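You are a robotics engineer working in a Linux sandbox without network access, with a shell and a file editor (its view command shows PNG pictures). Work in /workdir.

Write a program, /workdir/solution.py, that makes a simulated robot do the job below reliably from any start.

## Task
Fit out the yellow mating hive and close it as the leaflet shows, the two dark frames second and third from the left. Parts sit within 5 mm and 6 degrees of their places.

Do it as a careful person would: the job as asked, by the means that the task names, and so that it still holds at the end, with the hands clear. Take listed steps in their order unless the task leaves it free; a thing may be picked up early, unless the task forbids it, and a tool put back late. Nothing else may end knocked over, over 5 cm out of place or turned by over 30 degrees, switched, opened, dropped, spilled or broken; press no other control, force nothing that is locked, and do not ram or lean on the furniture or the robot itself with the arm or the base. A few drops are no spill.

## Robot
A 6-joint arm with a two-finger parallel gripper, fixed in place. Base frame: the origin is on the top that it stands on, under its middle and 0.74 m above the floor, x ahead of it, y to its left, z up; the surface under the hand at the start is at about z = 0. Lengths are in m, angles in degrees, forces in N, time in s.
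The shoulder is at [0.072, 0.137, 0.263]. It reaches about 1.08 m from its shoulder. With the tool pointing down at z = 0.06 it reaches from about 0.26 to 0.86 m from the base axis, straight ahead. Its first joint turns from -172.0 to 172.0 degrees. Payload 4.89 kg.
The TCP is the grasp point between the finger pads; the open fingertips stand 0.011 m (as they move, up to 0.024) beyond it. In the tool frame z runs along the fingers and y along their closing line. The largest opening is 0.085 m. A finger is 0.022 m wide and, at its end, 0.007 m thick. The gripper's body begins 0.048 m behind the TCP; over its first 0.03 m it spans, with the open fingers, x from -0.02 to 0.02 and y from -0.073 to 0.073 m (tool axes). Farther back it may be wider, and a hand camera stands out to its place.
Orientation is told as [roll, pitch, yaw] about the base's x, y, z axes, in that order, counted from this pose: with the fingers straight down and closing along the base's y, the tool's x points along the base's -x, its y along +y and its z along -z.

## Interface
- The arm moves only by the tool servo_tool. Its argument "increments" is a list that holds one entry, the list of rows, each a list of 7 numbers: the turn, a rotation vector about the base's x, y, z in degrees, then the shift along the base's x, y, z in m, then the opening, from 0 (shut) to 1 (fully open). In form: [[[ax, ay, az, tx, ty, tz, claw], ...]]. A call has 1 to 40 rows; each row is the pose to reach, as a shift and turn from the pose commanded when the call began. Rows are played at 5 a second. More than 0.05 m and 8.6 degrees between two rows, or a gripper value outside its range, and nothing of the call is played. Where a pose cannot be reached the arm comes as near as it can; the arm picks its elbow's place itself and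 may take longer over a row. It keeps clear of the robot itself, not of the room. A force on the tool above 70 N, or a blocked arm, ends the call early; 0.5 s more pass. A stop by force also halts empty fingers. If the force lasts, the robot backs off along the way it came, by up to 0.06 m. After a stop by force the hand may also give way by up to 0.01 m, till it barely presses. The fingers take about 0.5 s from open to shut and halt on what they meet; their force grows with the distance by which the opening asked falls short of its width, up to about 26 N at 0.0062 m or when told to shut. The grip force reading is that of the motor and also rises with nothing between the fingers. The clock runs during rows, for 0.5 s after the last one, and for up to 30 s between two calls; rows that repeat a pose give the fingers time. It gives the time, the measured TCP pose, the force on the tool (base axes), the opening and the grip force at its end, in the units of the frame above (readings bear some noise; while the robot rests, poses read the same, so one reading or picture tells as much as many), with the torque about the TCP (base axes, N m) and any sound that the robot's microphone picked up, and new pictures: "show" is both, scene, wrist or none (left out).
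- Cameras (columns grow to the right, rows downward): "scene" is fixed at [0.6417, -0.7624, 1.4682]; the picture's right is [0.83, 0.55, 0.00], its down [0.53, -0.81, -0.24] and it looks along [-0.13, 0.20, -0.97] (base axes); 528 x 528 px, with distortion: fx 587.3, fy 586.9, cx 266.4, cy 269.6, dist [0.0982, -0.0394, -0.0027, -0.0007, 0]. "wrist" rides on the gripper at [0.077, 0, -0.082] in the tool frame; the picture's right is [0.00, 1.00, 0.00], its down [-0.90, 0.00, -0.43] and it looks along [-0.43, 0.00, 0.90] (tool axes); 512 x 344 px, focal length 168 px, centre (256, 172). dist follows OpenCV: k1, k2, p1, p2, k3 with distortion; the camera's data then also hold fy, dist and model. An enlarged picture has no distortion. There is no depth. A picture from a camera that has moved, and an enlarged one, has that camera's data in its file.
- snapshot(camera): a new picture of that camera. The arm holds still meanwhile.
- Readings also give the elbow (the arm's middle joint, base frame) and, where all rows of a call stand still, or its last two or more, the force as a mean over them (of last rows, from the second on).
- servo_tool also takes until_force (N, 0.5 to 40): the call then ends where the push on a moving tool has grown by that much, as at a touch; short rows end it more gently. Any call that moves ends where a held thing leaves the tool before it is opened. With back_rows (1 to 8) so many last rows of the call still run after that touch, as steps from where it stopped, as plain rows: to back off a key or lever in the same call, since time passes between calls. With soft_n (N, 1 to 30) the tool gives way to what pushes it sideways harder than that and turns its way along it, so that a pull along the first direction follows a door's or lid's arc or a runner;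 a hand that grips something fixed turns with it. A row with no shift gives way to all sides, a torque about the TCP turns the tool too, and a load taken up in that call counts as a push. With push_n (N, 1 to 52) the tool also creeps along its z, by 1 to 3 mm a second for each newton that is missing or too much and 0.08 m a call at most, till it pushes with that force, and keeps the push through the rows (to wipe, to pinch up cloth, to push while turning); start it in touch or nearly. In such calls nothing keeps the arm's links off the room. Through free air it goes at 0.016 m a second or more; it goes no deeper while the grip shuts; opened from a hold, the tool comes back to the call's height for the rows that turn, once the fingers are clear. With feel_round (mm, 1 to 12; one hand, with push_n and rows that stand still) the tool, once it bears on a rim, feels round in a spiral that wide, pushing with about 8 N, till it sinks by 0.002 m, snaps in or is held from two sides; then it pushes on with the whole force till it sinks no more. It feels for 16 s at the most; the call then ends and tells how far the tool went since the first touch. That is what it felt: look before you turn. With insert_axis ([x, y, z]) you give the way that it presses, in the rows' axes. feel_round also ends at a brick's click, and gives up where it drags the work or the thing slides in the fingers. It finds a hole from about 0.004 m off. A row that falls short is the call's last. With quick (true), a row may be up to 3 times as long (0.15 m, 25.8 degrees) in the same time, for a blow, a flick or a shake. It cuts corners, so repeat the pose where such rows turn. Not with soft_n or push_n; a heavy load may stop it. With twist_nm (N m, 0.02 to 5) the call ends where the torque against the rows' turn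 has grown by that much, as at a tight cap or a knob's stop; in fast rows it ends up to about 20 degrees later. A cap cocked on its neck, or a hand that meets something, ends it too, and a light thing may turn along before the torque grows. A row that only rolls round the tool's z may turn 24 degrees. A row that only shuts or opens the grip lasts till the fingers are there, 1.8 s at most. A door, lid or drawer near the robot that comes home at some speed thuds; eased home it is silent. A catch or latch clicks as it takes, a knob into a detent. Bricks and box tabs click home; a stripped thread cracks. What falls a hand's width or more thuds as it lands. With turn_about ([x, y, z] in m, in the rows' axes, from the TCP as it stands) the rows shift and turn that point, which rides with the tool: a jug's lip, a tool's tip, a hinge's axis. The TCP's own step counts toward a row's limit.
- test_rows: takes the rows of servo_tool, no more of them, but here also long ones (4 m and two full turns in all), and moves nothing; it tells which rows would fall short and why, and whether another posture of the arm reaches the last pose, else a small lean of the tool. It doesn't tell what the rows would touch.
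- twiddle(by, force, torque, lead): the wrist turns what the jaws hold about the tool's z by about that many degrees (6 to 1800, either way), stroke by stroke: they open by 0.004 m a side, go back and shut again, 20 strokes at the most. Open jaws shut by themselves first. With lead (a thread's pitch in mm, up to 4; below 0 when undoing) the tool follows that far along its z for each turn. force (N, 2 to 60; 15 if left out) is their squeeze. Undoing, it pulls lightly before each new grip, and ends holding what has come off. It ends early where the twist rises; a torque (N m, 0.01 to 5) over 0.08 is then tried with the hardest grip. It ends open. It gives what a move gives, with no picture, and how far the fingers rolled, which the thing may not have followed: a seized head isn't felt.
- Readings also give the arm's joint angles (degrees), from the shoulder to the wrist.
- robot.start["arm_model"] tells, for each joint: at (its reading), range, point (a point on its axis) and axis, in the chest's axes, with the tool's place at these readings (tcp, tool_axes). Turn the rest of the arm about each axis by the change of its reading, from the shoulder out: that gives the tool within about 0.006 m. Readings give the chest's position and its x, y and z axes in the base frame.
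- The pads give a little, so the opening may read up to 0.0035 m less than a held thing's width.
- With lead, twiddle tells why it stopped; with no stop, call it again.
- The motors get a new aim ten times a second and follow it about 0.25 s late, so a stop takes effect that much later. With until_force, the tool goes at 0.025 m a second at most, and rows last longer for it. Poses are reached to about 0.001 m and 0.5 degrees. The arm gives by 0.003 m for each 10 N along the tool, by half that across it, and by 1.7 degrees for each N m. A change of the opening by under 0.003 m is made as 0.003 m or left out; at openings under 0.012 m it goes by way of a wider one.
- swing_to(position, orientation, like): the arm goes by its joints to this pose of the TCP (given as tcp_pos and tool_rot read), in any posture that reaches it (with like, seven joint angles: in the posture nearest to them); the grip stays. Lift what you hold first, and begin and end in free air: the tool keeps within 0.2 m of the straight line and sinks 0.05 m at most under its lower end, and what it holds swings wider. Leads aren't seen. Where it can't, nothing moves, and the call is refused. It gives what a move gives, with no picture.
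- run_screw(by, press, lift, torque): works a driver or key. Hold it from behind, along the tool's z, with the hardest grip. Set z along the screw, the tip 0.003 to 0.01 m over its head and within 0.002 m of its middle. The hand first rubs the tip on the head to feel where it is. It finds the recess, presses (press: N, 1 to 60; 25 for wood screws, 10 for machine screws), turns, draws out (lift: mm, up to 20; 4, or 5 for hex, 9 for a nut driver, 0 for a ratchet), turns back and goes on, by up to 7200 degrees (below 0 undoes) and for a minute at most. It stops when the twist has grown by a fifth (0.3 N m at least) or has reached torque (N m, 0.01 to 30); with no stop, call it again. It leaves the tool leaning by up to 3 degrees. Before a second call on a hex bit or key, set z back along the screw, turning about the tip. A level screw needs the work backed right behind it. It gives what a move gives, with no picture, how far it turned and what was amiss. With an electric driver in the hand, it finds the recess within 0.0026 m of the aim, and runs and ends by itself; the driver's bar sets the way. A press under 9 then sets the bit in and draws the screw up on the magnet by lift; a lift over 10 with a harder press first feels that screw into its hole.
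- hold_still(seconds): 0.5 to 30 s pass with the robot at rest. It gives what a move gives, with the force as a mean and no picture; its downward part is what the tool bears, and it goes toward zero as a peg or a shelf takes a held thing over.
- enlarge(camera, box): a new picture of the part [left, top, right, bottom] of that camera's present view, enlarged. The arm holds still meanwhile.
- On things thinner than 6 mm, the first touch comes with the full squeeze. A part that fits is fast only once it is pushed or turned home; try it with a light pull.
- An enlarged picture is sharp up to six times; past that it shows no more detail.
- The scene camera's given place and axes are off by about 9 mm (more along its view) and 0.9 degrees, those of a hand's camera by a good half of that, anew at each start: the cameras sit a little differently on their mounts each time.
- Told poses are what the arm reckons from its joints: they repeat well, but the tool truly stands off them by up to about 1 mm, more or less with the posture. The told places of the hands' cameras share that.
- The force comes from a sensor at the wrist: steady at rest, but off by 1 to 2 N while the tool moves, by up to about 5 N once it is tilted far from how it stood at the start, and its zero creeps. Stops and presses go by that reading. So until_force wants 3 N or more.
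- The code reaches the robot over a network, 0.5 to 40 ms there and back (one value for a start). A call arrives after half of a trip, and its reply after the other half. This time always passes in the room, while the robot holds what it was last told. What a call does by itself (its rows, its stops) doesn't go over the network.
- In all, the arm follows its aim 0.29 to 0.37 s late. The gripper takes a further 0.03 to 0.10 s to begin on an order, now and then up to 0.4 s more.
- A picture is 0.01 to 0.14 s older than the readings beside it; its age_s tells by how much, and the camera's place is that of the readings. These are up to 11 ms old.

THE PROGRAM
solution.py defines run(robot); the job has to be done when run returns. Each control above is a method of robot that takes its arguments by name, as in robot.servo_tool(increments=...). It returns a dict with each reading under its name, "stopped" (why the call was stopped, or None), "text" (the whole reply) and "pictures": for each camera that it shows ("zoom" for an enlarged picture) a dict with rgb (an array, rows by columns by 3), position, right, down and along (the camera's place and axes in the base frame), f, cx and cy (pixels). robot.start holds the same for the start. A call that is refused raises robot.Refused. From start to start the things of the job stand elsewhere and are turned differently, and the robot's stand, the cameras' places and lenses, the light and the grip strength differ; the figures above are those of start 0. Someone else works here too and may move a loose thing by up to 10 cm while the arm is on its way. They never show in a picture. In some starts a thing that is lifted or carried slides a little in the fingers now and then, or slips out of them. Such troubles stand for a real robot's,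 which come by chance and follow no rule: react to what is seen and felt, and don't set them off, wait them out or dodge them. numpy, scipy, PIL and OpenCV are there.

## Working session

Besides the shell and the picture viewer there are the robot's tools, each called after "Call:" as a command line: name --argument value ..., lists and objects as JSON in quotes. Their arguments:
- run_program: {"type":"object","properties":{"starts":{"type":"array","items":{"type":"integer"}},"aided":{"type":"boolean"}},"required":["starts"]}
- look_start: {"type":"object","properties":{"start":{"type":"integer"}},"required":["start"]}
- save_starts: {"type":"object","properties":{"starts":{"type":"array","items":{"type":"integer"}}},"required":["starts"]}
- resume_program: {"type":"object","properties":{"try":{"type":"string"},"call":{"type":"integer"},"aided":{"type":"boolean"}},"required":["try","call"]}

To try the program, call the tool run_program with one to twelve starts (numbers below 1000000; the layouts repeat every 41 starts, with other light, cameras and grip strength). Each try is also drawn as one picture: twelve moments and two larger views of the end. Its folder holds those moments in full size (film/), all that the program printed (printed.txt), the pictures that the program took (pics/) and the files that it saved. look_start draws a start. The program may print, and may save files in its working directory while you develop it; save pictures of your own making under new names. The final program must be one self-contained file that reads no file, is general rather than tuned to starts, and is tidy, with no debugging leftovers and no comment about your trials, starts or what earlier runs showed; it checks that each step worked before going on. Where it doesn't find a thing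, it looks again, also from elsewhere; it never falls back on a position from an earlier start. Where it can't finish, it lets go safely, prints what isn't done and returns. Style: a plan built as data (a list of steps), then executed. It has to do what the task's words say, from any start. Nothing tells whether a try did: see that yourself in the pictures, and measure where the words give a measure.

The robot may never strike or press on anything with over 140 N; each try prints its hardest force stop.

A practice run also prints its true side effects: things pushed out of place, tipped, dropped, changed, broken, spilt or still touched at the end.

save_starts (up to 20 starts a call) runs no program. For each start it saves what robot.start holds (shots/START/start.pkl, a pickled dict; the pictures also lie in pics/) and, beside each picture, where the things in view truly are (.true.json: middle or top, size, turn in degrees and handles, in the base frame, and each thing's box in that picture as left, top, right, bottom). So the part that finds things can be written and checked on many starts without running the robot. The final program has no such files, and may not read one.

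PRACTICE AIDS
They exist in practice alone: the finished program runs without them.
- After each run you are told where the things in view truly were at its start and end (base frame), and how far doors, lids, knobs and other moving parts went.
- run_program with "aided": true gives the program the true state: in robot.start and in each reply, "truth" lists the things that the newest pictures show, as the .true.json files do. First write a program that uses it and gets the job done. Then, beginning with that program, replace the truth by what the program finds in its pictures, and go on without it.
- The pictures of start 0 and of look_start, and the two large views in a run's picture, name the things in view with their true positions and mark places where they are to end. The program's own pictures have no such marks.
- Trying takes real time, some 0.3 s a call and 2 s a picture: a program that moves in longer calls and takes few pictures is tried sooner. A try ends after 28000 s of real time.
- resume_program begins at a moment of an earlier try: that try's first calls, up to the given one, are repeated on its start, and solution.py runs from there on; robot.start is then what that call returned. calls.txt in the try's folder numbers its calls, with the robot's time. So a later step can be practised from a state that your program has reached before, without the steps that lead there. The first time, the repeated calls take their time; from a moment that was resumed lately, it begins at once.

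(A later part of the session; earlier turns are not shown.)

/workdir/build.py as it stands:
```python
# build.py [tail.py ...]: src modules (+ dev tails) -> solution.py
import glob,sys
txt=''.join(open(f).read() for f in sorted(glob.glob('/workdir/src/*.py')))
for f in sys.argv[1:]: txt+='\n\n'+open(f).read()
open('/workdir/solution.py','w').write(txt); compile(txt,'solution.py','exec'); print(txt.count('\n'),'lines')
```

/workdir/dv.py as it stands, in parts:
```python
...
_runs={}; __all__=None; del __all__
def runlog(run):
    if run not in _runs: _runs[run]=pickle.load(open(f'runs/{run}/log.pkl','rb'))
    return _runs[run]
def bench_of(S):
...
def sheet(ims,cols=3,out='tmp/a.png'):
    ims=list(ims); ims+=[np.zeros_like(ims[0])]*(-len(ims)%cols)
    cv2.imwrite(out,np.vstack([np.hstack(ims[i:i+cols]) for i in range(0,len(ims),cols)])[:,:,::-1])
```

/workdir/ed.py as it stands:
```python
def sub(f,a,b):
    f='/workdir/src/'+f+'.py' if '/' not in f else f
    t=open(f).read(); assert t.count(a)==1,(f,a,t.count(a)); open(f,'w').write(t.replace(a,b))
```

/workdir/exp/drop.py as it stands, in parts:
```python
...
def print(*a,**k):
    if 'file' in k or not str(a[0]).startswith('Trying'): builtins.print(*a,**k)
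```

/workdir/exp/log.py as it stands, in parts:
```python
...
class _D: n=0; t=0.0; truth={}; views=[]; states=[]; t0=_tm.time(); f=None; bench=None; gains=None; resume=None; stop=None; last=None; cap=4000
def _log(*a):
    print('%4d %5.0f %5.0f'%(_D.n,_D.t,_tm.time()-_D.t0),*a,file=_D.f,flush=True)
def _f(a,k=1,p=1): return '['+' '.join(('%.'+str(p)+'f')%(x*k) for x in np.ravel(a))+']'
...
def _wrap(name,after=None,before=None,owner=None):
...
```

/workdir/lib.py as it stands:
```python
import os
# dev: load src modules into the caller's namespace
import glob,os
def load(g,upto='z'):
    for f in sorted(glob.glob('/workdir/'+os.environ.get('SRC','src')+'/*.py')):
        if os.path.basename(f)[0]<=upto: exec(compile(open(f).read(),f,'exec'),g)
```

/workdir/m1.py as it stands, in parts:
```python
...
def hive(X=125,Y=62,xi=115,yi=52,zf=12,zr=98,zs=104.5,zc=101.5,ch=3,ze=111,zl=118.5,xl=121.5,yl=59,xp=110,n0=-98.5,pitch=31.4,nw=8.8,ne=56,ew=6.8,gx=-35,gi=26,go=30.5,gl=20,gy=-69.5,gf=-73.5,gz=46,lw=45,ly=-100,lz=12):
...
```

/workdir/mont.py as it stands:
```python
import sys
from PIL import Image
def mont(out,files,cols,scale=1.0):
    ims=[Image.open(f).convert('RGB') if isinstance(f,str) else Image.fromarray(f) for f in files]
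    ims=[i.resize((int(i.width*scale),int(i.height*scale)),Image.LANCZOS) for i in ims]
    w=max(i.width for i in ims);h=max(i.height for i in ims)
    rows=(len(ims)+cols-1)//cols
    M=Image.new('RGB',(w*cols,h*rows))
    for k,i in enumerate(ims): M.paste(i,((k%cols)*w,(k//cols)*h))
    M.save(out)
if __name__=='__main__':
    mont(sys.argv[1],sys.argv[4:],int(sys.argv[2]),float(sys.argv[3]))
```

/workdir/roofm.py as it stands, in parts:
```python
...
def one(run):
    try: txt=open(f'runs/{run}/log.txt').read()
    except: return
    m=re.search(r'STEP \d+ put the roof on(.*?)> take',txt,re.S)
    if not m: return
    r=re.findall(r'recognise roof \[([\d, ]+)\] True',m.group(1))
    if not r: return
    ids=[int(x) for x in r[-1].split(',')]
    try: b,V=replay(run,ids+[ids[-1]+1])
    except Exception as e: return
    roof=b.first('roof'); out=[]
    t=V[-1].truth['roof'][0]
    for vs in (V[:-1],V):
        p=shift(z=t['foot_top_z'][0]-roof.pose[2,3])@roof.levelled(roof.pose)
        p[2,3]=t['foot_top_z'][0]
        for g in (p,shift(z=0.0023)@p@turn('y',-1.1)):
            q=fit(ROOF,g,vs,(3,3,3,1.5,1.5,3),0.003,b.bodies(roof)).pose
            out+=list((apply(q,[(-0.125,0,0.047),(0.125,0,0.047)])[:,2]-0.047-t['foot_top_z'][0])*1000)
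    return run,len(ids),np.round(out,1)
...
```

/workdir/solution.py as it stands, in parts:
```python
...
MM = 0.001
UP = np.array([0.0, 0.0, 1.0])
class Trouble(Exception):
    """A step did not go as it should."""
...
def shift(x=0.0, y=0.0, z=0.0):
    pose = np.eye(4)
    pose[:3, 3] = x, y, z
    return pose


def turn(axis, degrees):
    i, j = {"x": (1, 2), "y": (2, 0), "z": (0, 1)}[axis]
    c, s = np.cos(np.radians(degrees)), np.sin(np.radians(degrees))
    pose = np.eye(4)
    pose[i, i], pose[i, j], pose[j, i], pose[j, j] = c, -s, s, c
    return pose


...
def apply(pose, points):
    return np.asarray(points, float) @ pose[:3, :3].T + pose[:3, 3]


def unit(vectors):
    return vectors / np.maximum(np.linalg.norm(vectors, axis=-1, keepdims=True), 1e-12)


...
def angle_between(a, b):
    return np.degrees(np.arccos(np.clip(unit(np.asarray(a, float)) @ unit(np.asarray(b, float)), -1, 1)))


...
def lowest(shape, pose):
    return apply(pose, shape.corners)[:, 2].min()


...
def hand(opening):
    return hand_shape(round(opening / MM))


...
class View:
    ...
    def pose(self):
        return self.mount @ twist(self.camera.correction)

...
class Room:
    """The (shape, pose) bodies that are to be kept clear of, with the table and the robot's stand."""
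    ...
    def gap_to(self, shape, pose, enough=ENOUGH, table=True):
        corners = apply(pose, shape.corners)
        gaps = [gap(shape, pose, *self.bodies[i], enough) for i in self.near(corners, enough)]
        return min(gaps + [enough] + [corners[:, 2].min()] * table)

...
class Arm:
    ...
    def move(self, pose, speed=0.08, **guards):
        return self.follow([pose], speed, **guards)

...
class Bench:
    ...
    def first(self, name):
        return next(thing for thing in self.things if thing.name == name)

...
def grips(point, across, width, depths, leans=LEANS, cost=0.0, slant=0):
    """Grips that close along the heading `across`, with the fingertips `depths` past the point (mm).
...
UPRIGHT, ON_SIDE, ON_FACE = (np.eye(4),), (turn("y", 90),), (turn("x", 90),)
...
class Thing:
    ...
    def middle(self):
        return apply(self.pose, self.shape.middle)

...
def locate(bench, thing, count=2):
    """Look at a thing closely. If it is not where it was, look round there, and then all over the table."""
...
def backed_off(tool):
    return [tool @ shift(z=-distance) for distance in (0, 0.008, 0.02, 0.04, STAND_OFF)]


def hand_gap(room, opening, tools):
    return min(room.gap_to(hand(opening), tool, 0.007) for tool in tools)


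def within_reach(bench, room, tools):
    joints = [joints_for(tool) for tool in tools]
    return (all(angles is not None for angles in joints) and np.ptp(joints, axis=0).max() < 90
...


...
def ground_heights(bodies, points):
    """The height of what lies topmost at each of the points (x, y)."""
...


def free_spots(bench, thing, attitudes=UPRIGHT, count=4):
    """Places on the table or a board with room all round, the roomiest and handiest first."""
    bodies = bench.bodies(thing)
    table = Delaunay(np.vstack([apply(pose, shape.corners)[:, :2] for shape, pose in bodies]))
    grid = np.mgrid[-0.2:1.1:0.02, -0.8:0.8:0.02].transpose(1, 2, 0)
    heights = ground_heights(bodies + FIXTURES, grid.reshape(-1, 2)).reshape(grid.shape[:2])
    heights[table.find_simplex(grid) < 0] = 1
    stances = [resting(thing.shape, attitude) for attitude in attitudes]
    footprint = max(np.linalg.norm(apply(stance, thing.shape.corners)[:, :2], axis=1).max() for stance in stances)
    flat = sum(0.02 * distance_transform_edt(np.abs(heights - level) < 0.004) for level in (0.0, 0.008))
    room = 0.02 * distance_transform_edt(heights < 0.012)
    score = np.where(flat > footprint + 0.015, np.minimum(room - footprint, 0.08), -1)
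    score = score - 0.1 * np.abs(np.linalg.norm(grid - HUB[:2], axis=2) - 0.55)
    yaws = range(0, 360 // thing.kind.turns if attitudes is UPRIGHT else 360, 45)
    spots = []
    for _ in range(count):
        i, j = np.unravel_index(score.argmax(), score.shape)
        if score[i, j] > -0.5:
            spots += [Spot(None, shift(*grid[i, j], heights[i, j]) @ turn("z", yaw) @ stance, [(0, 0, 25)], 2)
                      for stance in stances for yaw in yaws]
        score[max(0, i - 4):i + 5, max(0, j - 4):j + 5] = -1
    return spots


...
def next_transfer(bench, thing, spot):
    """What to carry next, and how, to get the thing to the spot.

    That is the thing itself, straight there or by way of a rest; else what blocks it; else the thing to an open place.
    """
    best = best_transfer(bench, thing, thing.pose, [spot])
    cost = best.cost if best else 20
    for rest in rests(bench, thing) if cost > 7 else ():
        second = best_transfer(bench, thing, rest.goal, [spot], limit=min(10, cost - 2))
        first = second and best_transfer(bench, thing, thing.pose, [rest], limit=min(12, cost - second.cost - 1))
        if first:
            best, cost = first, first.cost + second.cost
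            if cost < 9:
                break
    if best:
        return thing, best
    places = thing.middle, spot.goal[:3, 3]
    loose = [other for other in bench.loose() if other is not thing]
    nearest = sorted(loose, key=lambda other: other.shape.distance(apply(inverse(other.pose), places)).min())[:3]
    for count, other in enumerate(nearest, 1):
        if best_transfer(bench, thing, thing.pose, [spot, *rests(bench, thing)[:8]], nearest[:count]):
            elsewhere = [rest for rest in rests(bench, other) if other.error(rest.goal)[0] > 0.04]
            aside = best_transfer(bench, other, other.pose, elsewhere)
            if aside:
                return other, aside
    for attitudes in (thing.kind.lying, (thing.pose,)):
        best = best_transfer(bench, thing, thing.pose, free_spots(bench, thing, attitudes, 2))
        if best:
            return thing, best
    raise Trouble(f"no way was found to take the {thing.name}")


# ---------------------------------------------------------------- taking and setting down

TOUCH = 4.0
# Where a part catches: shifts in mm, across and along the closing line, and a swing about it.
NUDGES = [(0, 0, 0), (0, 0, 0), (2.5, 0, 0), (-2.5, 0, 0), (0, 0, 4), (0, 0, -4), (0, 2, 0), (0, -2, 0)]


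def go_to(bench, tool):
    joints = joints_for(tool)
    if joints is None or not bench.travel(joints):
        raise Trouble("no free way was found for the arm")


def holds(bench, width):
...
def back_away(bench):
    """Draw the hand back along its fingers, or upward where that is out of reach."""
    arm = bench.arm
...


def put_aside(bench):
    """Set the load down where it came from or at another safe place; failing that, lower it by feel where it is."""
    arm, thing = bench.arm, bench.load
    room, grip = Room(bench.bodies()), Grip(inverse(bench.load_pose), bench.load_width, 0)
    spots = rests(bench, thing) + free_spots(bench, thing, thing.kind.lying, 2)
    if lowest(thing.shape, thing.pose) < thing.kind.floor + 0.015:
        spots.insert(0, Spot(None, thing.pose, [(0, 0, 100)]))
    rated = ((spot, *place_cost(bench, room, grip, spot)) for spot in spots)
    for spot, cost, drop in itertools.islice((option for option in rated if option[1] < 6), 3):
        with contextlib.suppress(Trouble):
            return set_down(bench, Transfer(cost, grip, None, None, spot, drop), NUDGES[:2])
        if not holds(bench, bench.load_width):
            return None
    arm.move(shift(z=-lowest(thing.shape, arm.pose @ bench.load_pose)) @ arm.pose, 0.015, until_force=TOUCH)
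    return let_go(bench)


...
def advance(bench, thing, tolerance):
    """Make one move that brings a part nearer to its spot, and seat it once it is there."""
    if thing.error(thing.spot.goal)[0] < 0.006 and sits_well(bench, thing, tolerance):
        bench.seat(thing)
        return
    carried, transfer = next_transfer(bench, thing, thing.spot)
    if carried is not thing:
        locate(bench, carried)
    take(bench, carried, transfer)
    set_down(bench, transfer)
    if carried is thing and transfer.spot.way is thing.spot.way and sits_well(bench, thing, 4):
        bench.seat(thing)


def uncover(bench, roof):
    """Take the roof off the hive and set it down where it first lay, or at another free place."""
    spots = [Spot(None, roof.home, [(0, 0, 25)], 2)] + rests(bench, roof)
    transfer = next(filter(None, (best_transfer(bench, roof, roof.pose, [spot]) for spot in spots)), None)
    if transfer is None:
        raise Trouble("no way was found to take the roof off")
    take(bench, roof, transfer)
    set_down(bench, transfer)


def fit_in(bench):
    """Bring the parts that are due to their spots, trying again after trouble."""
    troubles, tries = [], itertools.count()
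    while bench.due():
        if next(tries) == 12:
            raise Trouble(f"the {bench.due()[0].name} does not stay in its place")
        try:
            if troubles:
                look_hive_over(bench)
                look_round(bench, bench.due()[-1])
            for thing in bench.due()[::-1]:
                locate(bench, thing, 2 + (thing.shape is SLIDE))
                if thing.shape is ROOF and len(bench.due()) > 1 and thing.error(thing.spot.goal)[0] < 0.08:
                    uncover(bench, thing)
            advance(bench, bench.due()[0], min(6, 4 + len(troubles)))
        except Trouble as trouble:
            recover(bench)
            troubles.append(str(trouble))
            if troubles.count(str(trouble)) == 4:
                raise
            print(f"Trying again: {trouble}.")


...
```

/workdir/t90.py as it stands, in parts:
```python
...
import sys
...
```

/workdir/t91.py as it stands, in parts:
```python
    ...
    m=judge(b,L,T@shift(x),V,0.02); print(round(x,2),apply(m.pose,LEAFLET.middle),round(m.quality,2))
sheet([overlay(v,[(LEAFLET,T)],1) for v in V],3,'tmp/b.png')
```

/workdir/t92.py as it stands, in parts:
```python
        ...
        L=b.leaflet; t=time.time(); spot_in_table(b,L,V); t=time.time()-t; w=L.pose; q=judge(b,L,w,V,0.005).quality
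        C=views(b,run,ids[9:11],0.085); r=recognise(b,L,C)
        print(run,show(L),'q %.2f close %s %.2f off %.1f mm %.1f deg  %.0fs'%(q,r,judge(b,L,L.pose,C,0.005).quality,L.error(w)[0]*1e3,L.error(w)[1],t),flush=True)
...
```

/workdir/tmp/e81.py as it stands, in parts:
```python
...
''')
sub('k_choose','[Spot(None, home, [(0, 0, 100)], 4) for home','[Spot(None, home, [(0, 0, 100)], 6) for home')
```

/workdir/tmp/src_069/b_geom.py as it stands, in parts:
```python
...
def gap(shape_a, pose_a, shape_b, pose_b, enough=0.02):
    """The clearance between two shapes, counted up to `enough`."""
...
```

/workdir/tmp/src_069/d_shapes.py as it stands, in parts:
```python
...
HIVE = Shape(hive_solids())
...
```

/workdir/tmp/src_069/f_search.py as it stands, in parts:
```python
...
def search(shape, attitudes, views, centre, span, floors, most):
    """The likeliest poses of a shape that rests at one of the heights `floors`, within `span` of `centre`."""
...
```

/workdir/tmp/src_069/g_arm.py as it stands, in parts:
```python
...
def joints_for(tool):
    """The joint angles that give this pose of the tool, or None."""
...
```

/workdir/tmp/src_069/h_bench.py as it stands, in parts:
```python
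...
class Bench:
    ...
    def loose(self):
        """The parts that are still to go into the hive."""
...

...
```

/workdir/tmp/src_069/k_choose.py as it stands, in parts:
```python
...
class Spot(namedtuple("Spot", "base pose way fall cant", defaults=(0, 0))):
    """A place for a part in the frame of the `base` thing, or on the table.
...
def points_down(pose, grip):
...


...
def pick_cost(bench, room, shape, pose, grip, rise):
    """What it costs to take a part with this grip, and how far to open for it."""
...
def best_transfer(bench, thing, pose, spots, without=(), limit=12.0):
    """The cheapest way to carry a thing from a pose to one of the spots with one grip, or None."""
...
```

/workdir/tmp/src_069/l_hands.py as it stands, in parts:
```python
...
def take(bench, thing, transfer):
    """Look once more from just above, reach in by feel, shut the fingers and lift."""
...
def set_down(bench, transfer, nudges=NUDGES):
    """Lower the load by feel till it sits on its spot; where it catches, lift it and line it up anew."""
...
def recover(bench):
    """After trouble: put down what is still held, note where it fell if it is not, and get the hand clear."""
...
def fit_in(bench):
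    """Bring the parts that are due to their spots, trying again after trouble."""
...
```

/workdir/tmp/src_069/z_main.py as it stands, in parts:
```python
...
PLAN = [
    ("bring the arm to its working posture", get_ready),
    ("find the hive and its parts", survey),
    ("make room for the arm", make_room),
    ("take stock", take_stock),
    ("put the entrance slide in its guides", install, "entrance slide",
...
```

```bash
cd /workdir && cat tmp/lf1.txt tmp/lf2.txt; cat > t93.py <<'E'
from dv import *
ims=[]
for run in sorted(glob.glob('runs/0[2-6]*')):
    try: T=open(run+'/log.txt').read().split('\n')
    except: continue
    seen=set()
    for i,l in enumerate(T):
        m=re.search('TROUBLE no way was found to take the (.*)',l)
        if not m or m.group(1) in seen: continue
        seen.add(m.group(1))
        k=next(x for x in T[i::-1] if 'recognise '+m.group(1) in x); ids=eval(re.search(r'\[[\d, ]*\]',k).group(0))
        print(run,k[16:150])
        try:
            l=runlog(run[5:])[0][ids[-1]]; im=cv2.resize(cv2.imdecode(l['png'],1),(448,301)); cv2.putText(im,run[5:]+' '+m.group(1)+f' {ids[-1]}',(4,16),0,0.5,(255,0,255),2); ims.append(im)
        except Exception as e: print(e)
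        dv._runs.clear() if 0 else None
sheet(ims,4,'tmp/b.png')
E
python t93.py
```

```text
runs/020_start5   recognise candy block [47, 48] True q [0.74 0.88 0.77] [640 107 62] err[-0.2 -0.7 -1.1] dyaw 0.5 tilt 0.9/0.0 0s
runs/022_start12   recognise pale frame [449, 450] True q [1.13] [257 -281 60] err[0.3 -0.0 -0.5] dyaw -0.0 tilt 0.1/0.0 0s
[Errno 2] No such file or directory: 'runs/022_start12/log.pkl'
runs/022_start12   recognise queen cage [538, 539, 540] True q [0.75 0.78 0.77 0.39] [596 -106 28] err[1.2 -0.2 -0.9] dyaw 0.0 tilt 179.5/180.0 34s
[Errno 2] No such file or directory: 'runs/022_start12/log.pkl'
runs/022_start13   recognise cork [448, 449, 450] True q [0.46 0.79 0.78 0.75] [613 -4 126] err[-0.6 -0.2 5.0] dyaw 0.0 tilt 174.2/5.0 27s
[Errno 2] No such file or directory: 'runs/022_start13/log.pkl'
runs/022_start15   recognise candy block [93, 94] True q [0.72 0.91 0.62 0.56] [600 -75 62] err[-0.1 0.2 -1.1] dyaw -0.4 tilt 0.0/0.0 1s
[Errno 2] No such file or directory: 'runs/022_start15/log.pkl'
runs/022_start16   recognise candy block [90, 91, 92] True q [1.20 0.80] [779 315 22] err[-0.5 0.3 -1.0] dyaw -29.2 tilt 89.8/90.0 0s
[Errno 2] No such file or directory: 'runs/022_start16/log.pkl'
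runs/022_start16   recognise excluder [120, 121, 122] True q [0.99 0.43 0.36 0.29] [447 -17 46] err[0.4 0.6 0.3] dyaw -0.6 tilt 11.2/12.0 1s
[Errno 2] No such file or directory: 'runs/022_start16/log.pkl'
runs/022_start19   recognise entrance slide [31, 32, 33] True q [0.93 0.79 0.69 0.66] [509 -79 19] err[-1.2 -1.1 -0.8] dyaw 0.3 tilt 54.1/54.0 1s
[Errno 2] No such file or directory: 'runs/022_start19/log.pkl'
runs/022_start19   recognise pale frame [268, 269, 270] True q [1.07 0.92] [488 -346 24] err(old)[109.4 -191.6 -36.2] dyaw -89.9 tilt 3.1/0.0 0s
[Errno 2] No such file or directory: 'runs/022_start19/log.pkl'
runs/022_start19   recognise roof [356, 357] True q [1.11 0.67] [467 -364 36] err[-0.9 -1.8 -2.4] dyaw -0.1 tilt 3.2/3.0 0s
[Errno 2] No such file or directory: 'runs/022_start19/log.pkl'
runs/023_start0   recognise entrance slide [70, 71, 72] True q [1.29 1.00 0.95 0.94] [541 -373 13] err[1.6 0.2 -1.6] dyaw -0.7 tilt 90.3/90.0 1s
runs/023_start17   recognise candy block [61, 62] True q [0.61 0.66 0.62 0.62] [645 -12 61] err[0.3 -0.5 -2.5] dyaw -0.7 tilt 0.0/0.0 9s
runs/031_start53   recognise pale frame [121, 122, 123] True q [0.62 0.62 0.60 0.35] [417 -121 60] err[0.7 1.2 0.4] dyaw -0.2 tilt 0.0/0.0 12s
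[Errno 2] No such file or directory: 'runs/031_start53/log.pkl'
runs/039_start146   recognise pale frame [158, 159, 160, 161] True q [0.85] [264 -288 60] err[9.6 -9.2 -0.3] dyaw 0.4 tilt 0.1/0.0 0s
runs/041_start123   recognise dark frame [96, 97, 98] True q [0.65 0.96 0.84 0.81] [399 -310 67] err[0.5 -0.1 -0.9] dyaw 0.3 tilt 0.0/0.0 8s
runs/041_start127   recognise dark frame [172, 173, 174] True q [0.60 1.70 1.38 1.33] [356 -184 62] err[-16.3 -17.7 2.1] dyaw 0.6 tilt 165.9/0.0 8s
runs/041_start133   recognise excluder [70, 71, 72] True q [0.80 0.70 0.42 0.38] [546 -171 34] err[-1.0 -2.0 -2.4] dyaw 0.3 tilt 96.1/96.0 9s
runs/041_start148   recognise excluder [285, 286, 287, 288] True q [0.65 0.58 0.49 0.43] [120 -155 66] err[-466.5 343.2 802.3] dyaw 49.9 tilt 34.2/87.0 
runs/042_start133   recognise excluder [92, 93] True q [0.83 0.83 0.49 0.49] [311 -224 67] err[-13.5 -15.9 4.1] dyaw 0.0 tilt 27.8/0.0 0s
runs/042_start146   recognise pale frame [125, 126, 127] True q [1.17 0.78 0.32 0.31] [682 -204 39] err[0.3 0.2 -0.4] dyaw -0.5 tilt 139.3/139.0 1s
runs/042_start148   recognise excluder [58, 59] True q [0.96 0.89 0.62 0.59] [454 -24 17] err[-2.2 -0.5 0.8] dyaw -5.0 tilt 82.9/97.0 1s
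```

View /workdir/tmp/b.png

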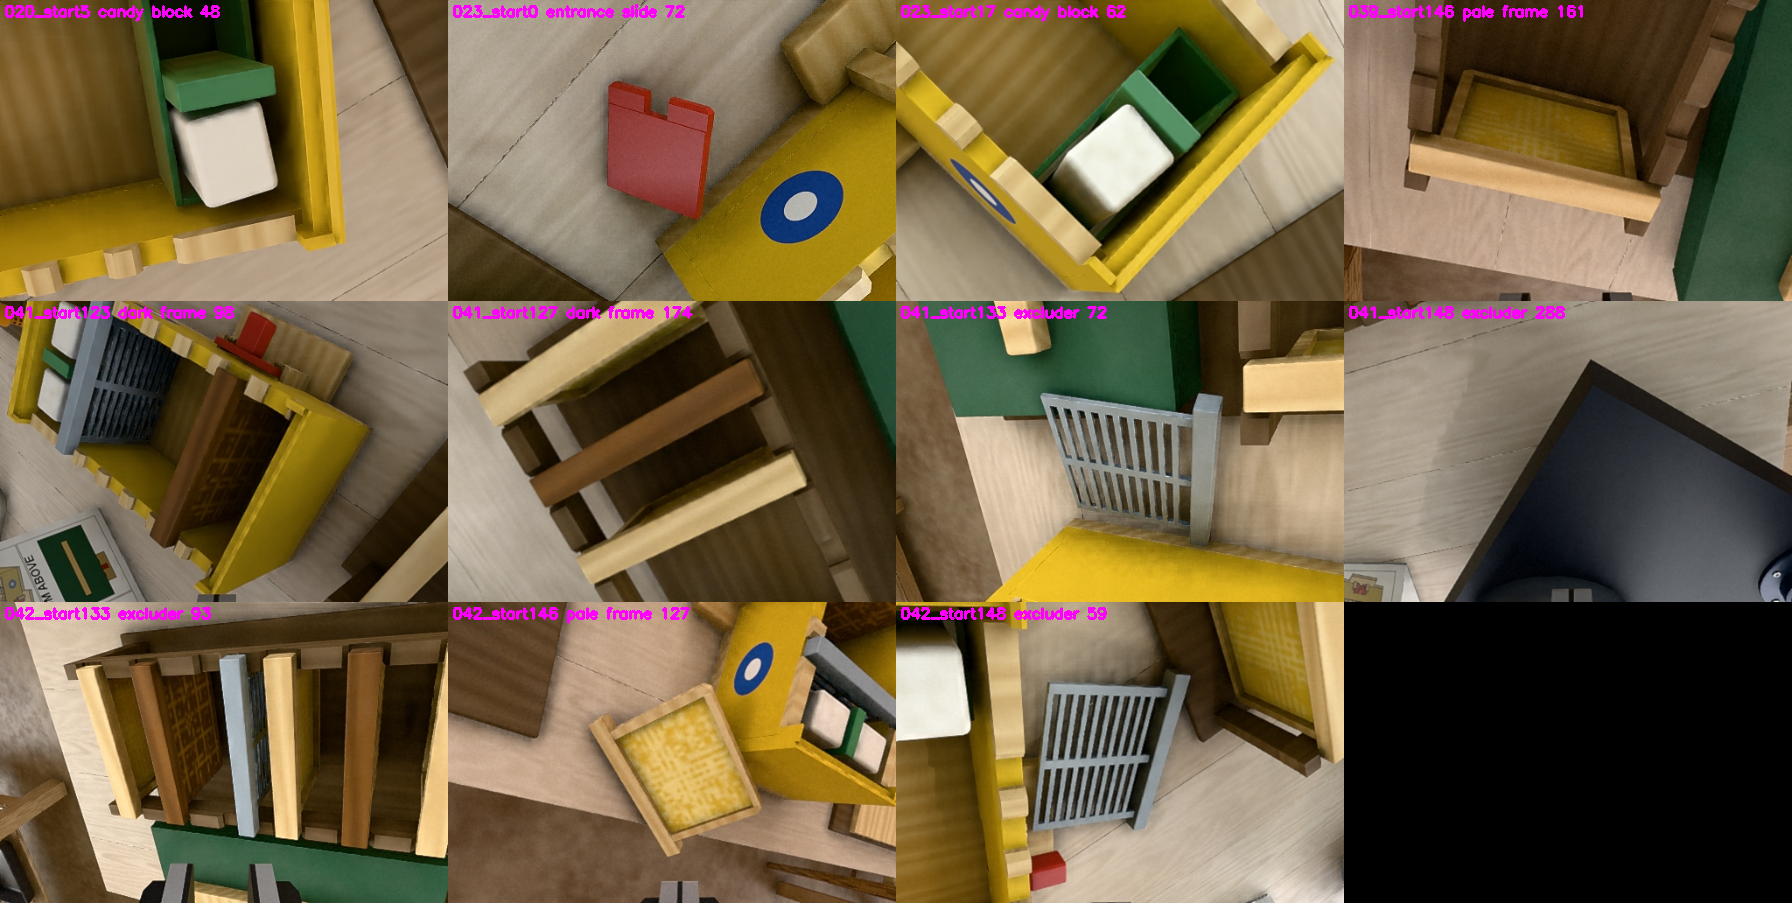

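```bash
cd /workdir && sleep 240; cat tmp/lf1.txt tmp/lf2.txt; df -h /workdir | tail -1
```

```text
070_start22963 [0.299 0.294 0.133] yaw 44.5 q 1.14 close True 1.19 off 0.5 mm 0.1 deg  20s
070_start20749 [0.303 0.296 0.133] yaw 44.5 q 1.06 close True 0.89 off 3.0 mm 0.1 deg  18s
070_start18523 [0.29  0.308 0.133] yaw 45.4 q 1.17 close True 1.22 off 0.4 mm 0.1 deg  14s
069_start16301 [0.299 0.395 0.133] yaw 44.9 q 0.96 close True 1.15 off 1.3 mm 0.1 deg  13s
069_start14083 [0.287 0.249 0.133] yaw 51.6 q 1.07 close True 0.88 off 0.4 mm 0.2 deg  18s
069_start11867 [0.272 0.236 0.133] yaw 55.9 q 1.13 close True 0.93 off 1.1 mm 0.2 deg  20s
056_start9641 [0.345 0.316 0.133] yaw 39.3 q 0.99 close True 1.07 off 1.2 mm 0.1 deg  18s
070_start21851 [0.27  0.327 0.133] yaw 42.1 q 1.24 close True 1.32 off 1.0 mm 0.2 deg  18s
070_start19637 [0.269 0.325 0.133] yaw 42.0 q 1.27 close True 1.38 off 1.0 mm 0.1 deg  13s
070_start17417 [0.292 0.252 0.132] yaw 50.1 q 1.10 close True 0.82 off 1.0 mm 0.1 deg  18s
069_start15199 [0.321 0.275 0.132] yaw 56.2 q 1.19 close True 1.16 off 0.5 mm 0.0 deg  16s
069_start12979 [0.316 0.296 0.133] yaw 39.4 q 1.29 close True 1.13 off 1.2 mm 0.1 deg  19s
069_start10753 [0.305 0.291 0.133] yaw 44.6 q 1.24 close True 1.35 off 1.4 mm 0.1 deg  22s
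056_start8537 [0.305 0.281 0.133] yaw 40.5 q 1.18 close True 1.20 off 0.8 mm 0.1 deg  23s
/dev/vda        252G  8.7G   73G  11% /
```

```bash
cd /workdir && cat > tmp/e87.py <<'E'
import sys; sys.path.insert(0,'/workdir')
from ed import sub
sub('k_choose','''def free_spots(bench, thing, attitudes=UPRIGHT, count=4):
    """Places on the table or a board with room all round, the roomiest and handiest first."""
    bodies = bench.bodies(thing)
    table = Delaunay(np.vstack([apply(pose, shape.corners)[:, :2] for shape, pose in bodies]))
''','''def on_table(bodies, points):
    """Which of the points (x, y) are surely over the table, as they lie among the things that stand on it."""
    return Delaunay(np.vstack([apply(pose, shape.corners)[:, :2] for shape, pose in bodies])).find_simplex(points) >= 0


def free_spots(bench, thing, attitudes=UPRIGHT, count=4):
    """Places on the table or a board with room all round, the roomiest and handiest first."""
    bodies = bench.bodies(thing)
''')
sub('k_choose','''    heights[table.find_simplex(grid) < 0] = 1
''','''    heights[~on_table(bodies, grid)] = 1
''')
sub('k_choose','''    That is the thing itself, straight there or by way of a rest; else what blocks it; else the thing to an open place.
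''','''    That is the thing itself, straight there or by way of a rest; else what blocks it; else the thing to an open place.
    The transfer is None if the thing cannot be gripped where it lies.
''')
sub('k_choose','''        if best:
            return thing, best
    raise Trouble(f"no way was found to take the {thing.name}")
''','''        if best:
            break
    return thing, best


def drag_way(bench, thing):
    """Where to press the shut fingers on a fallen part, and the shift that draws it into the open; or None."""
    bodies = bench.bodies(thing)
    room, outline = Room(bodies), apply(thing.pose, thing.shape.wire)[:, :2]
    tall = KDTree(np.vstack([wire[wire[:, 2] > 0.03, :2] for wire in room.wires]))
    least = min(0.002, room.gap_to(thing.shape, thing.pose, table=False)) - 0.003

    def merit(step):
        return min(tall.query(outline + step)[0].min(), 0.06) - 0.1 * np.linalg.norm(step)

    steps = [apply(turn("z", azimuth), (length, 0, 0))[:2]
             for azimuth in range(0, 360, 15) for length in (0.025, 0.05, 0.075, 0.1, 0.13)]
    for step in sorted((step for step in steps if merit(step) > merit(0 * step) + 0.005), key=merit, reverse=True):
        way = [shift(*share * step) for share in np.linspace(0, 1, 7)]
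        if not on_table(bodies, thing.middle[:2] + step) or any(
                room.gap_to(thing.shape, moved @ thing.pose, table=False) < least for moved in way):
            continue
        point = thing.middle[:2] + 0.2 * thing.shape.radius * unit(step)
        top = np.append(point, ground_heights([(thing.shape, thing.pose)], [point]))
        for lean, across in itertools.product((0, -20, 20), range(0, 180, 20)):
            for tool, _, _ in grips(top / MM, across, 0, (0,), (lean,)):
                tools = backed_off(tool)[::-2] + [moved @ tool for moved in way]
                if within_reach(bench, room, tools[::3]) and hand_gap(room, 0, tools) > 0.003:
                    return tool, way[-1]
    return None
''')
sub('l_hands','''def put_aside(bench):''','''def drag_clear(bench, thing):
    """Draw a part that has fallen where the fingers cannot get round it into the open, with the fingertips on it."""
    fallen = angle_between(thing.pose[:3, 2], UP) > 30 and lowest(thing.shape, thing.pose) < 0.02
    arm, way = bench.arm, fallen and drag_way(bench, thing)
    if not way:
        raise Trouble(f"no way was found to take the {thing.name}")
    (tool, moved), arm.opening = way, 0
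    go_to(bench, backed_off(tool)[-1])
    arm.move(tool @ shift(z=0.004), 0.02, until_force=TOUCH)
    if np.linalg.norm((arm.pose - tool)[:3, 3]) > 0.008:
        raise Trouble(f"the hand met something on its way to the {thing.name}")
    arm.move(moved @ arm.pose, 0.02, push_n=5)
    thing.pose = moved @ thing.pose
    back_away(bench)


def put_aside(bench):''')
sub('l_hands','''    if carried is not thing:
        locate(bench, carried)
''','''    if transfer is None:
        drag_clear(bench, thing)
        return
    if carried is not thing:
        locate(bench, carried)
''')
sub('l_hands','''        if next(tries) == 12:''','''        if next(tries) == 16:''')
E
python tmp/e87.py; python build.py; grep -n KDTree solution.py; cat > t94.py <<'E'
from dv import *
import dv
def plan_view(b,t,extra,name):
    im=np.full((500,500,3),255,np.uint8); c=t.middle[:2]
    P=lambda p:(int(250-(p[1]-c[1])*900),int(250-(p[0]-c[0])*900))
    for sh,T,col in [(s,T,(120,120,120)) for s,T in b.bodies(t)]+[(t.shape,t.pose,(255,0,0))]+extra:
        for a,e in sh.edges: cv2.line(im,P(apply(T,a)),P(apply(T,e)),col,1)
    cv2.putText(im,name,(4,16),0,0.5,(255,0,255),2); return im
ims=[]
for run,i,name in (('023_start0',72,'entrance slide'),('041_start133',72,'excluder'),('042_start146',127,'pale frame'),('042_start148',59,'excluder'),('041_start127',174,'dark frame'),('042_start133',93,'excluder')):
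    L=runlog(run)[0]; b=bench_of(L[i+1]['state']); dv._runs.clear()
    t=min((t for t in b.things if t.name==name and t.seat is None),key=lambda t:t.pose[2,2])
    t0=time.time(); w=drag_way(b,t); print(run,t.middle,round(lowest(t.shape,t.pose),3),w and (w[0][:3,3],w[1][:2,3]),'%.0fs'%(time.time()-t0),flush=True)
    ex=[]
    if w:
        ex=[(t.shape,w[1]@t.pose,(0,160,0)),(hand(0),w[0],(0,0,255))]
    ims.append(plan_view(b,t,ex,run))
    if w and t.spot:
        t.pose=w[1]@t.pose; c,tr=next_transfer(b,t,t.spot); print('   then',c.name,tr and round(tr.cost,1))
sheet(ims,3,'tmp/b.png')
E
python t94.py; cat tmp/lf1.txt tmp/lf2.txt | awk '{print $1, $(NF-4), $(NF-2), $(NF-9), $(NF-6)}' | tr '\n' ';'
```

```text
2129 lines
18:from scipy.spatial import ConvexHull, Delaunay, KDTree
240:        miss = KDTree(line @ COLOUR_AXES.T).query(seen @ COLOUR_AXES.T, distance_upper_bound=8 * scatter)[0]
1641:    tall = KDTree(np.vstack([wire[wire[:, 2] > 0.03, :2] for wire in room.wires]))
023_start0 [ 0.541 -0.373  0.013] -0.002 (array([ 0.537, -0.379,  0.059]), array([-0.025, -0.043])) 1s
   then entrance slide 1.6
041_start133 [ 0.546 -0.171  0.034] -0.005 None 0s
042_start146 [ 0.682 -0.204  0.039] -0.0 (array([ 0.682, -0.219,  0.05 ]), array([-0.   , -0.025])) 2s
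   then pale frame 4.3
042_start148 [ 0.454 -0.024  0.017] 0.005 (array([ 0.443, -0.013,  0.041]), array([-0.092,  0.092])) 0s
   then excluder 3.8
041_start127 [ 0.356 -0.184  0.062] 0.016 None 0s
042_start133 [ 0.311 -0.224  0.067] 0.024 None 0s
070_start22963 0.5 0.1 1.14 1.19;070_start20749 3.0 0.1 1.06 0.89;070_start18523 0.4 0.1 1.17 1.22;069_start16301 1.3 0.1 0.96 1.15;069_start14083 0.4 0.2 1.07 0.88;069_start11867 1.1 0.2 1.13 0.93;056_start9641 1.2 0.1 0.99 1.07;056_start7429 0.6 0.0 1.17 1.21;056_start5203 0.4 0.1 1.28 1.31;055_start40 0.4 0.0 1.27 1.33;055_start3060 0.9 0.1 1.01 1.04;070_start21851 1.0 0.2 1.24 1.32;070_start19637 1.0 0.1 1.27 1.38;070_start17417 1.0 0.1 1.10 0.82;069_start15199 0.5 0.0 1.19 1.16;069_start12979 1.2 0.1 1.29 1.13;069_start10753 1.4 0.1 1.24 1.35;056_start8537 0.8 0.1 1.18 1.20;056_start6317 1.0 0.1 1.02 1.12;056_start4113 4.9 0.2 0.86 0.83;055_start39 0.9 0.1 1.25 1.32;055_start2049 0.2 0.1 1.29 1.41;
```

View /workdir/tmp/b.png

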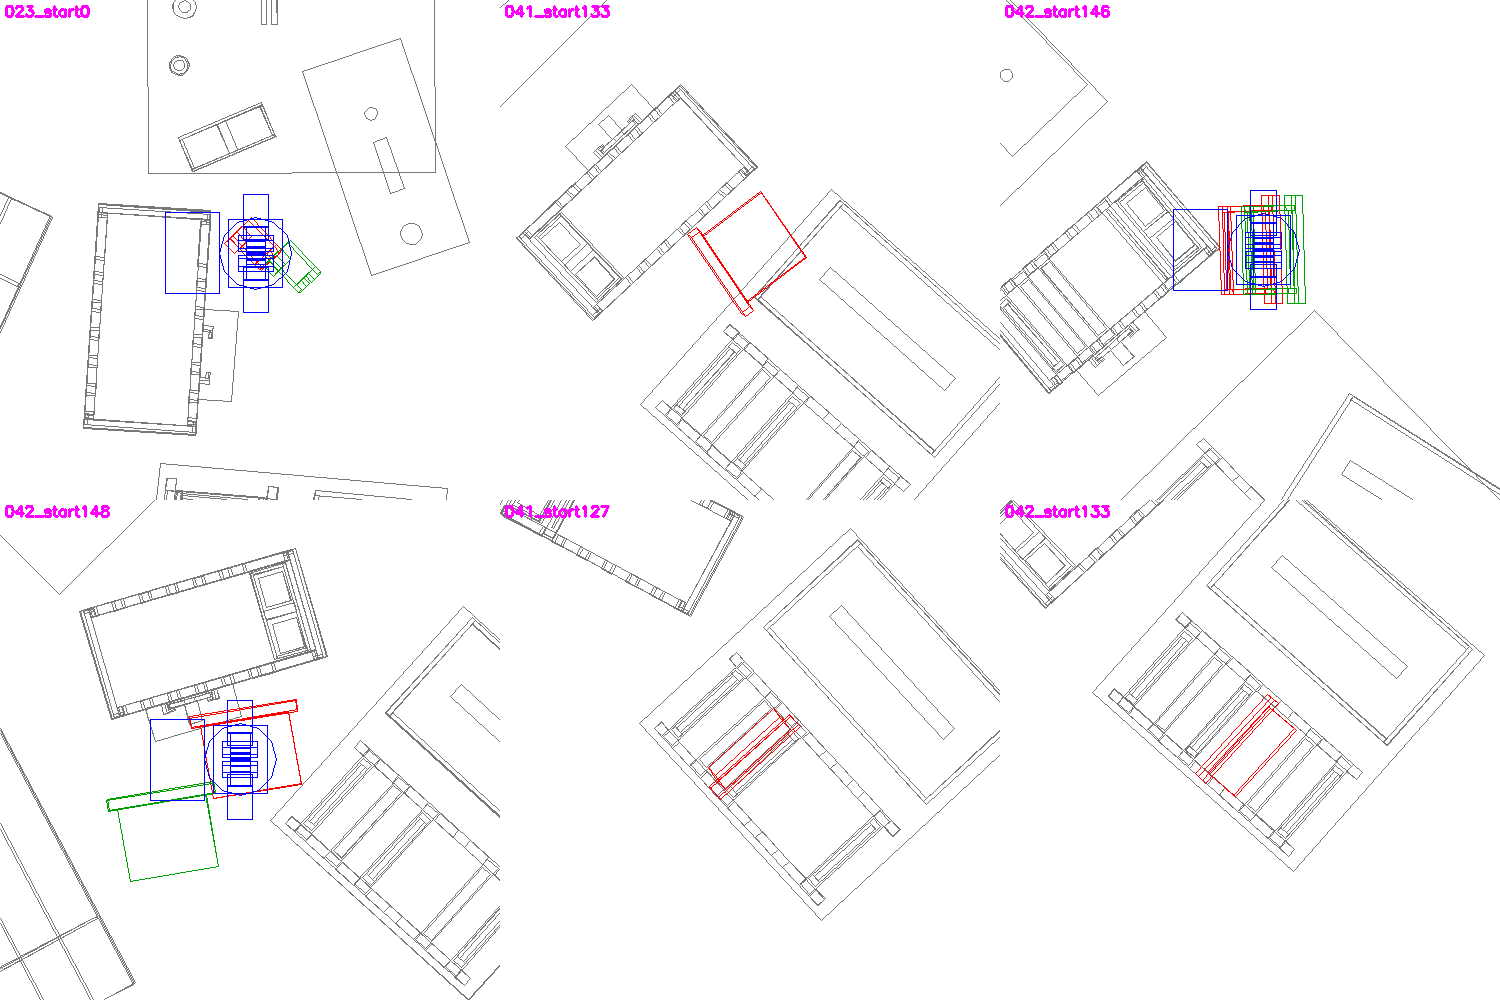

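```bash
cd /workdir && cat > exp/topple.py <<'E'
# ---- dev tail: topple hanging parts where they cannot be gripped
_D.cap=2400
_wrap('drag_way',lambda r,dt,b,t:_log(' drag_way',t.name,r and (_f(r[0][:3,3],1e3,0),_f(r[1][:2,3],1e3,0)),'%.0fs'%dt))
_wrap('drag_clear',lambda r,dt,b,t:_log(' dragged to',_f(t.middle,1e3,0)))
PLAN[:]=PLAN[:4]+[PLAN[9],PLAN[10],PLAN[12]]
_install0=install
def _stage(b,t,spot,rng):
    bodies=b.bodies(t); room=Room(bodies); n=0
    for k in range(6000):
        p=apply(b.hive.pose,(rng.uniform(-.26,.26),rng.uniform(-.2,.2),0))[:2]; yaw=rng.uniform(0,360)
        S=shift(*p)@turn('z',yaw); L=S@turn('y',90); T=S@turn('y',16)
        h=ground_heights(bodies,apply(L,t.shape.corners)[:,:2]).max()
        if h>0.014 or not on_table(bodies,p): continue
        L=shift(z=h+0.004-lowest(t.shape,L))@L; T=shift(z=ground_heights(bodies,apply(T,t.shape.corners)[:,:2]).max()+0.001-lowest(t.shape,T))@T
        if not 0.003<gap(t.shape,L,HIVE,b.hive.pose)<0.012 or room.gap_to(t.shape,L,table=False)<0.003 or lowest(t.shape,T)>0.02: continue
        L=shift(z=-0.003)@L
        if any(pick_cost(b,room,t.shape,L,g,0.11)[0]<10 for g in t.kind.grips if points_down(L,g) and joints_for(L@g.pose) is not None): continue
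        n+=1
        tr=best_transfer(b,t,t.pose,[Spot(None,T,[(0,0,40)],2)])
        if tr: _log(' STAGE',k,n,_f(apply(L,t.shape.middle),1e3,0)); return tr,L
    return None,None
def install(b,name,base,*place):
    rng=np.random.default_rng(int(abs(b.hive.pose[0,3])*1e7)%100000+len(b.called))
    t=next(x for x in b.loose() if x.name==name); t.spot=Spot(b.first(base),*place)
    locate(b,t); tr,L=_stage(b,t,t.spot,rng); n=_D.n; t0=_tm.time()
    b.called.append(t)
    try:
        if tr:
            try: take(b,t,tr); set_down(b,tr); t.pose=L
            except Trouble as e: print('staging failed',e); recover(b)
        fit_in(b); r='ok'
    except Trouble as e: r='FAILED '+str(e); b.called.remove(t); recover(b)
    _log(' RESULT',name,bool(tr),r,'calls',_D.n-n,'%.0fs'%(_tm.time()-t0)); print(name,bool(tr),r)
E
python build.py exp/log.py exp/topple.py; pgrep -f t92.py
```

```text
2264 lines
11005
11008
```

Call:
run_program --starts '[3,12,14,25]' --aided true

```text
start 3: the program ran to its end; ended at 296 s after 107 calls; force stops 0; side effects: none; picture: runs/071_start3/film.png
truly, at the start (base frame, m): mating hive body middle [0.514, -0.021, 0.059], turned 48.0 degrees; pale wax frame middle [0.227, -0.327, 0.06], turned 45.0 degrees; dark comb frame middle [0.353, -0.199, 0.06], turned 45.0 degrees; dark comb frame middle [0.259, -0.295, 0.06], turned 45.0 degrees; pale wax frame middle [0.322, -0.231, 0.06], turned 45.0 degrees; pale wax frame middle [0.385, -0.167, 0.06], turned 45.0 degrees; bee candy block middle [0.665, 0.219, 0.053], turned -159.0 degrees; bee candy block middle [0.79, 0.132, 0.053], turned -122.0 degrees; entrance slide middle [0.714, 0.275, 0.013], turned 87.0 degrees; hive feeder middle [0.712, 0.077,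 0.056], turned 155.0 degrees; queen excluder middle [0.29, -0.263, 0.057], turned 45.0 degrees; crown board middle [0.879, 0.076, 0.019], turned 45.0 degrees; queen cage middle [0.799, 0.234, 0.037], turned -180.0 degrees; feed hole cork middle [0.747, 0.396, 0.011], turned 171.0 degrees; hive roof middle [0.426, -0.388, 0.039], turned -144.0 degrees; mating hive leaflet middle [0.299, 0.295, 0.133], turned 44.0 degrees
truly, at the end (base frame, m): mating hive body middle [0.514, -0.021, 0.059], turned 48.0 degrees; pale wax frame middle [0.227, -0.327, 0.06], turned 45.0 degrees; dark comb frame middle [0.353, -0.199, 0.06], turned 45.0 degrees; dark comb frame middle [0.259, -0.295, 0.06], turned 45.0 degrees; pale wax frame middle [0.322, -0.231, 0.06], turned 45.0 degrees; pale wax frame middle [0.385, -0.167, 0.06], turned 45.0 degrees; bee candy block middle [0.665, 0.219, 0.053], turned -159.0 degrees; bee candy block middle [0.79, 0.132, 0.053], turned -122.0 degrees; entrance slide middle [0.714, 0.275, 0.013], turned 87.0 degrees; hive feeder middle [0.712, 0.077, 0.056], turned 155.0 degrees; queen excluder middle [0.391, 0.074, 0.004], turned 128.0 degrees; crown board middle [0.879, 0.076, 0.019], turned 45.0 degrees; queen cage middle [0.799, 0.234, 0.037], turned -180.0 degrees; feed hole cork middle [0.747, 0.396, 0.011], turned 171.0 degrees; hive roof middle [0.426, -0.388, 0.039], turned -144.0 degrees
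Stopped: 'NoneType' object has no attribute 'spot'. Not done: hang the excluder beside the feeder; hang a dark frame second from the left; hang a pale frame first from the left.
calls 107 pics 38 robot s 296 real s 671

start 12: the program ran to its end; ended at 224 s after 78 calls; force stops 0; side effects: none; picture: runs/071_start12/film.png
truly, at the start (base frame, m): mating hive body middle [0.605, -0.009, 0.059], turned -58.0 degrees; pale wax frame middle [0.257, -0.281, 0.06], turned 45.0 degrees; dark comb frame middle [0.384, -0.153, 0.06], turned 45.0 degrees; dark comb frame middle [0.289, -0.249, 0.06], turned 45.0 degrees; pale wax frame middle [0.352, -0.185, 0.06], turned 45.0 degrees; pale wax frame middle [0.416, -0.121, 0.06], turned 45.0 degrees; bee candy block middle [0.756, 0.116, 0.053], turned 163.0 degrees; bee candy block middle [0.787, 0.246, 0.053], turned -19.0 degrees; entrance slide middle [0.827, 0.168, 0.014], turned 30.0 degrees; hive feeder middle [0.688, 0.177, 0.056], turned 40.0 degrees; queen excluder middle [0.32, -0.217, 0.057], turned 45.0 degrees; crown board middle [0.89, 0.109, 0.019], turned 40.0 degrees; queen cage middle [0.836, 0.268, 0.037], turned -99.0 degrees; feed hole cork middle [0.846, 0.341, 0.019], turned -4.0 degrees; hive roof middle [0.443, -0.377, 0.038], turned 51.0 degrees; mating hive leaflet middle [0.346, 0.309, 0.133], turned 40.0 degrees
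truly, at the end (base frame, m): mating hive body middle [0.605, -0.009, 0.059], turned -58.0 degrees; pale wax frame middle [0.257, -0.281, 0.06], turned 45.0 degrees; dark comb frame middle [0.384, -0.153, 0.06], turned 45.0 degrees; dark comb frame middle [0.289, -0.249, 0.06], turned 45.0 degrees; pale wax frame middle [0.352, -0.185, 0.06], turned 45.0 degrees; pale wax frame middle [0.416, -0.121, 0.06], turned 45.0 degrees; bee candy block middle [0.756, 0.116, 0.053], turned 163.0 degrees; bee candy block middle [0.787, 0.246, 0.053], turned -19.0 degrees; entrance slide middle [0.827, 0.168, 0.014], turned 30.0 degrees; hive feeder middle [0.688, 0.177, 0.056], turned 40.0 degrees; queen excluder middle [0.496, -0.069, 0.015], turned -148.0 degrees; crown board middle [0.89, 0.109, 0.019], turned 40.0 degrees; queen cage middle [0.836, 0.268, 0.037], turned -99.0 degrees; feed hole cork middle [0.846, 0.341, 0.019], turned -4.0 degrees; hive roof middle [0.443, -0.377, 0.038], turned 51.0 degrees
Stopped: 'NoneType' object has no attribute 'spot'. Not done: hang the excluder beside the feeder; hang a dark frame second from the left; hang a pale frame first from the left.
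calls 78 pics 28 robot s 224 real s 553

start 14: the program ran to its end; ended at 272 s after 93 calls; force stops 0; side effects: none; picture: runs/071_start14/film.png
truly, at the start (base frame, m): mating hive body middle [0.565, 0.021, 0.059], turned -119.0 degrees; pale wax frame middle [0.265, -0.287, 0.06], turned 44.0 degrees; dark comb frame middle [0.396, -0.163, 0.06], turned 44.0 degrees; dark comb frame middle [0.298, -0.256, 0.06], turned 44.0 degrees; pale wax frame middle [0.363, -0.194, 0.06], turned 44.0 degrees; pale wax frame middle [0.428, -0.132, 0.06], turned 44.0 degrees; bee candy block middle [0.731, 0.238, 0.053], turned 45.0 degrees; bee candy block middle [0.827, 0.151, 0.053], turned -136.0 degrees; entrance slide middle [0.818, 0.32, 0.014], turned 140.0 degrees; hive feeder middle [0.707, 0.163, 0.056], turned 45.0 degrees; queen excluder middle [0.33, -0.225, 0.057], turned 44.0 degrees; crown board middle [0.914, 0.111, 0.019], turned 45.0 degrees; queen cage middle [0.798, 0.238, 0.037], turned -23.0 degrees; feed hole cork middle [0.61, 0.282, 0.011], turned -1.0 degrees; hive roof middle [0.458, -0.361, 0.039], turned 44.0 degrees; mating hive leaflet middle [0.325, 0.274, 0.133], turned 36.0 degrees
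truly, at the end (base frame, m): mating hive body middle [0.565, 0.021, 0.059], turned -119.0 degrees; pale wax frame middle [0.265, -0.287, 0.06], turned 44.0 degrees; dark comb frame middle [0.395, -0.163, 0.06], turned 44.0 degrees; dark comb frame middle [0.298, -0.256, 0.06], turned 44.0 degrees; pale wax frame middle [0.363, -0.194, 0.06], turned 44.0 degrees; pale wax frame middle [0.428, -0.132, 0.06], turned 44.0 degrees; bee candy block middle [0.731, 0.238, 0.053], turned 45.0 degrees; bee candy block middle [0.827, 0.151, 0.053], turned -136.0 degrees; entrance slide middle [0.818, 0.32, 0.014], turned 140.0 degrees; hive feeder middle [0.707, 0.163, 0.056], turned 45.0 degrees; queen excluder middle [0.684, -0.075, 0.004], turned 147.0 degrees; crown board middle [0.914, 0.111, 0.019], turned 45.0 degrees; queen cage middle [0.798, 0.238, 0.037], turned -23.0 degrees; feed hole cork middle [0.61, 0.282, 0.011], turned -1.0 degrees; hive roof middle [0.458, -0.361, 0.039], turned 44.0 degrees
Stopped: 'NoneType' object has no attribute 'spot'. Not done: hang the excluder beside the feeder; hang a dark frame second from the left; hang a pale frame first from the left.
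calls 93 pics 32 robot s 272 real s 636

start 25: the program ran to its end; ended at 259 s after 95 calls; force stops 0; side effects: none; picture: runs/071_start25/film.png
truly, at the start (base frame, m): mating hive body middle [0.564, 0.024, 0.059], turned -74.0 degrees; pale wax frame middle [0.253, -0.286, 0.06], turned 48.0 degrees; dark comb frame middle [0.374, -0.153, 0.06], turned 48.0 degrees; dark comb frame middle [0.283, -0.253, 0.06], turned 48.0 degrees; pale wax frame middle [0.343, -0.186, 0.06], turned 48.0 degrees; pale wax frame middle [0.404, -0.12, 0.06], turned 48.0 degrees; bee candy block middle [0.716, 0.248, 0.053], turned 113.0 degrees; bee candy block middle [0.824, 0.146, 0.053], turned -47.0 degrees; entrance slide middle [0.858, 0.207, 0.024], turned -131.0 degrees; hive feeder middle [0.729, 0.145, 0.056], turned -127.0 degrees; queen excluder middle [0.313, -0.22, 0.057], turned 48.0 degrees; crown board middle [0.914, 0.111, 0.019], turned 45.0 degrees; queen cage middle [0.761, 0.273, 0.037], turned 83.0 degrees; feed hole cork middle [0.921, 0.382, 0.011], turned 137.0 degrees; hive roof middle [0.458, -0.321, 0.039], turned 48.0 degrees; mating hive leaflet middle [0.335, 0.287, 0.133], turned 52.0 degrees
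truly, at the end (base frame, m): mating hive body middle [0.564, 0.024, 0.059], turned -74.0 degrees; pale wax frame middle [0.253, -0.286, 0.06], turned 48.0 degrees; dark comb frame middle [0.374, -0.153, 0.06], turned 48.0 degrees; dark comb frame middle [0.283, -0.253, 0.06], turned 48.0 degrees; pale wax frame middle [0.343, -0.186, 0.06], turned 48.0 degrees; pale wax frame middle [0.404, -0.12, 0.06], turned 48.0 degrees; bee candy block middle [0.716, 0.248, 0.053], turned 113.0 degrees; bee candy block middle [0.824, 0.146, 0.053], turned -47.0 degrees; entrance slide middle [0.858, 0.207, 0.024], turned -131.0 degrees; hive feeder middle [0.729, 0.145, 0.056], turned -127.0 degrees; queen excluder middle [0.598, 0.249, 0.004], turned -142.0 degrees; crown board middle [0.914, 0.111, 0.019], turned 45.0 degrees; queen cage middle [0.761, 0.273, 0.037], turned 83.0 degrees; feed hole cork middle [0.921, 0.382, 0.011], turned 137.0 degrees; hive roof middle [0.458, -0.321, 0.039], turned 48.0 degrees
Stopped: 'NoneType' object has no attribute 'spot'. Not done: hang the excluder beside the feeder; hang a dark frame second from the left; hang a pale frame first from the left.
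calls 95 pics 32 robot s 259 real s 604
```

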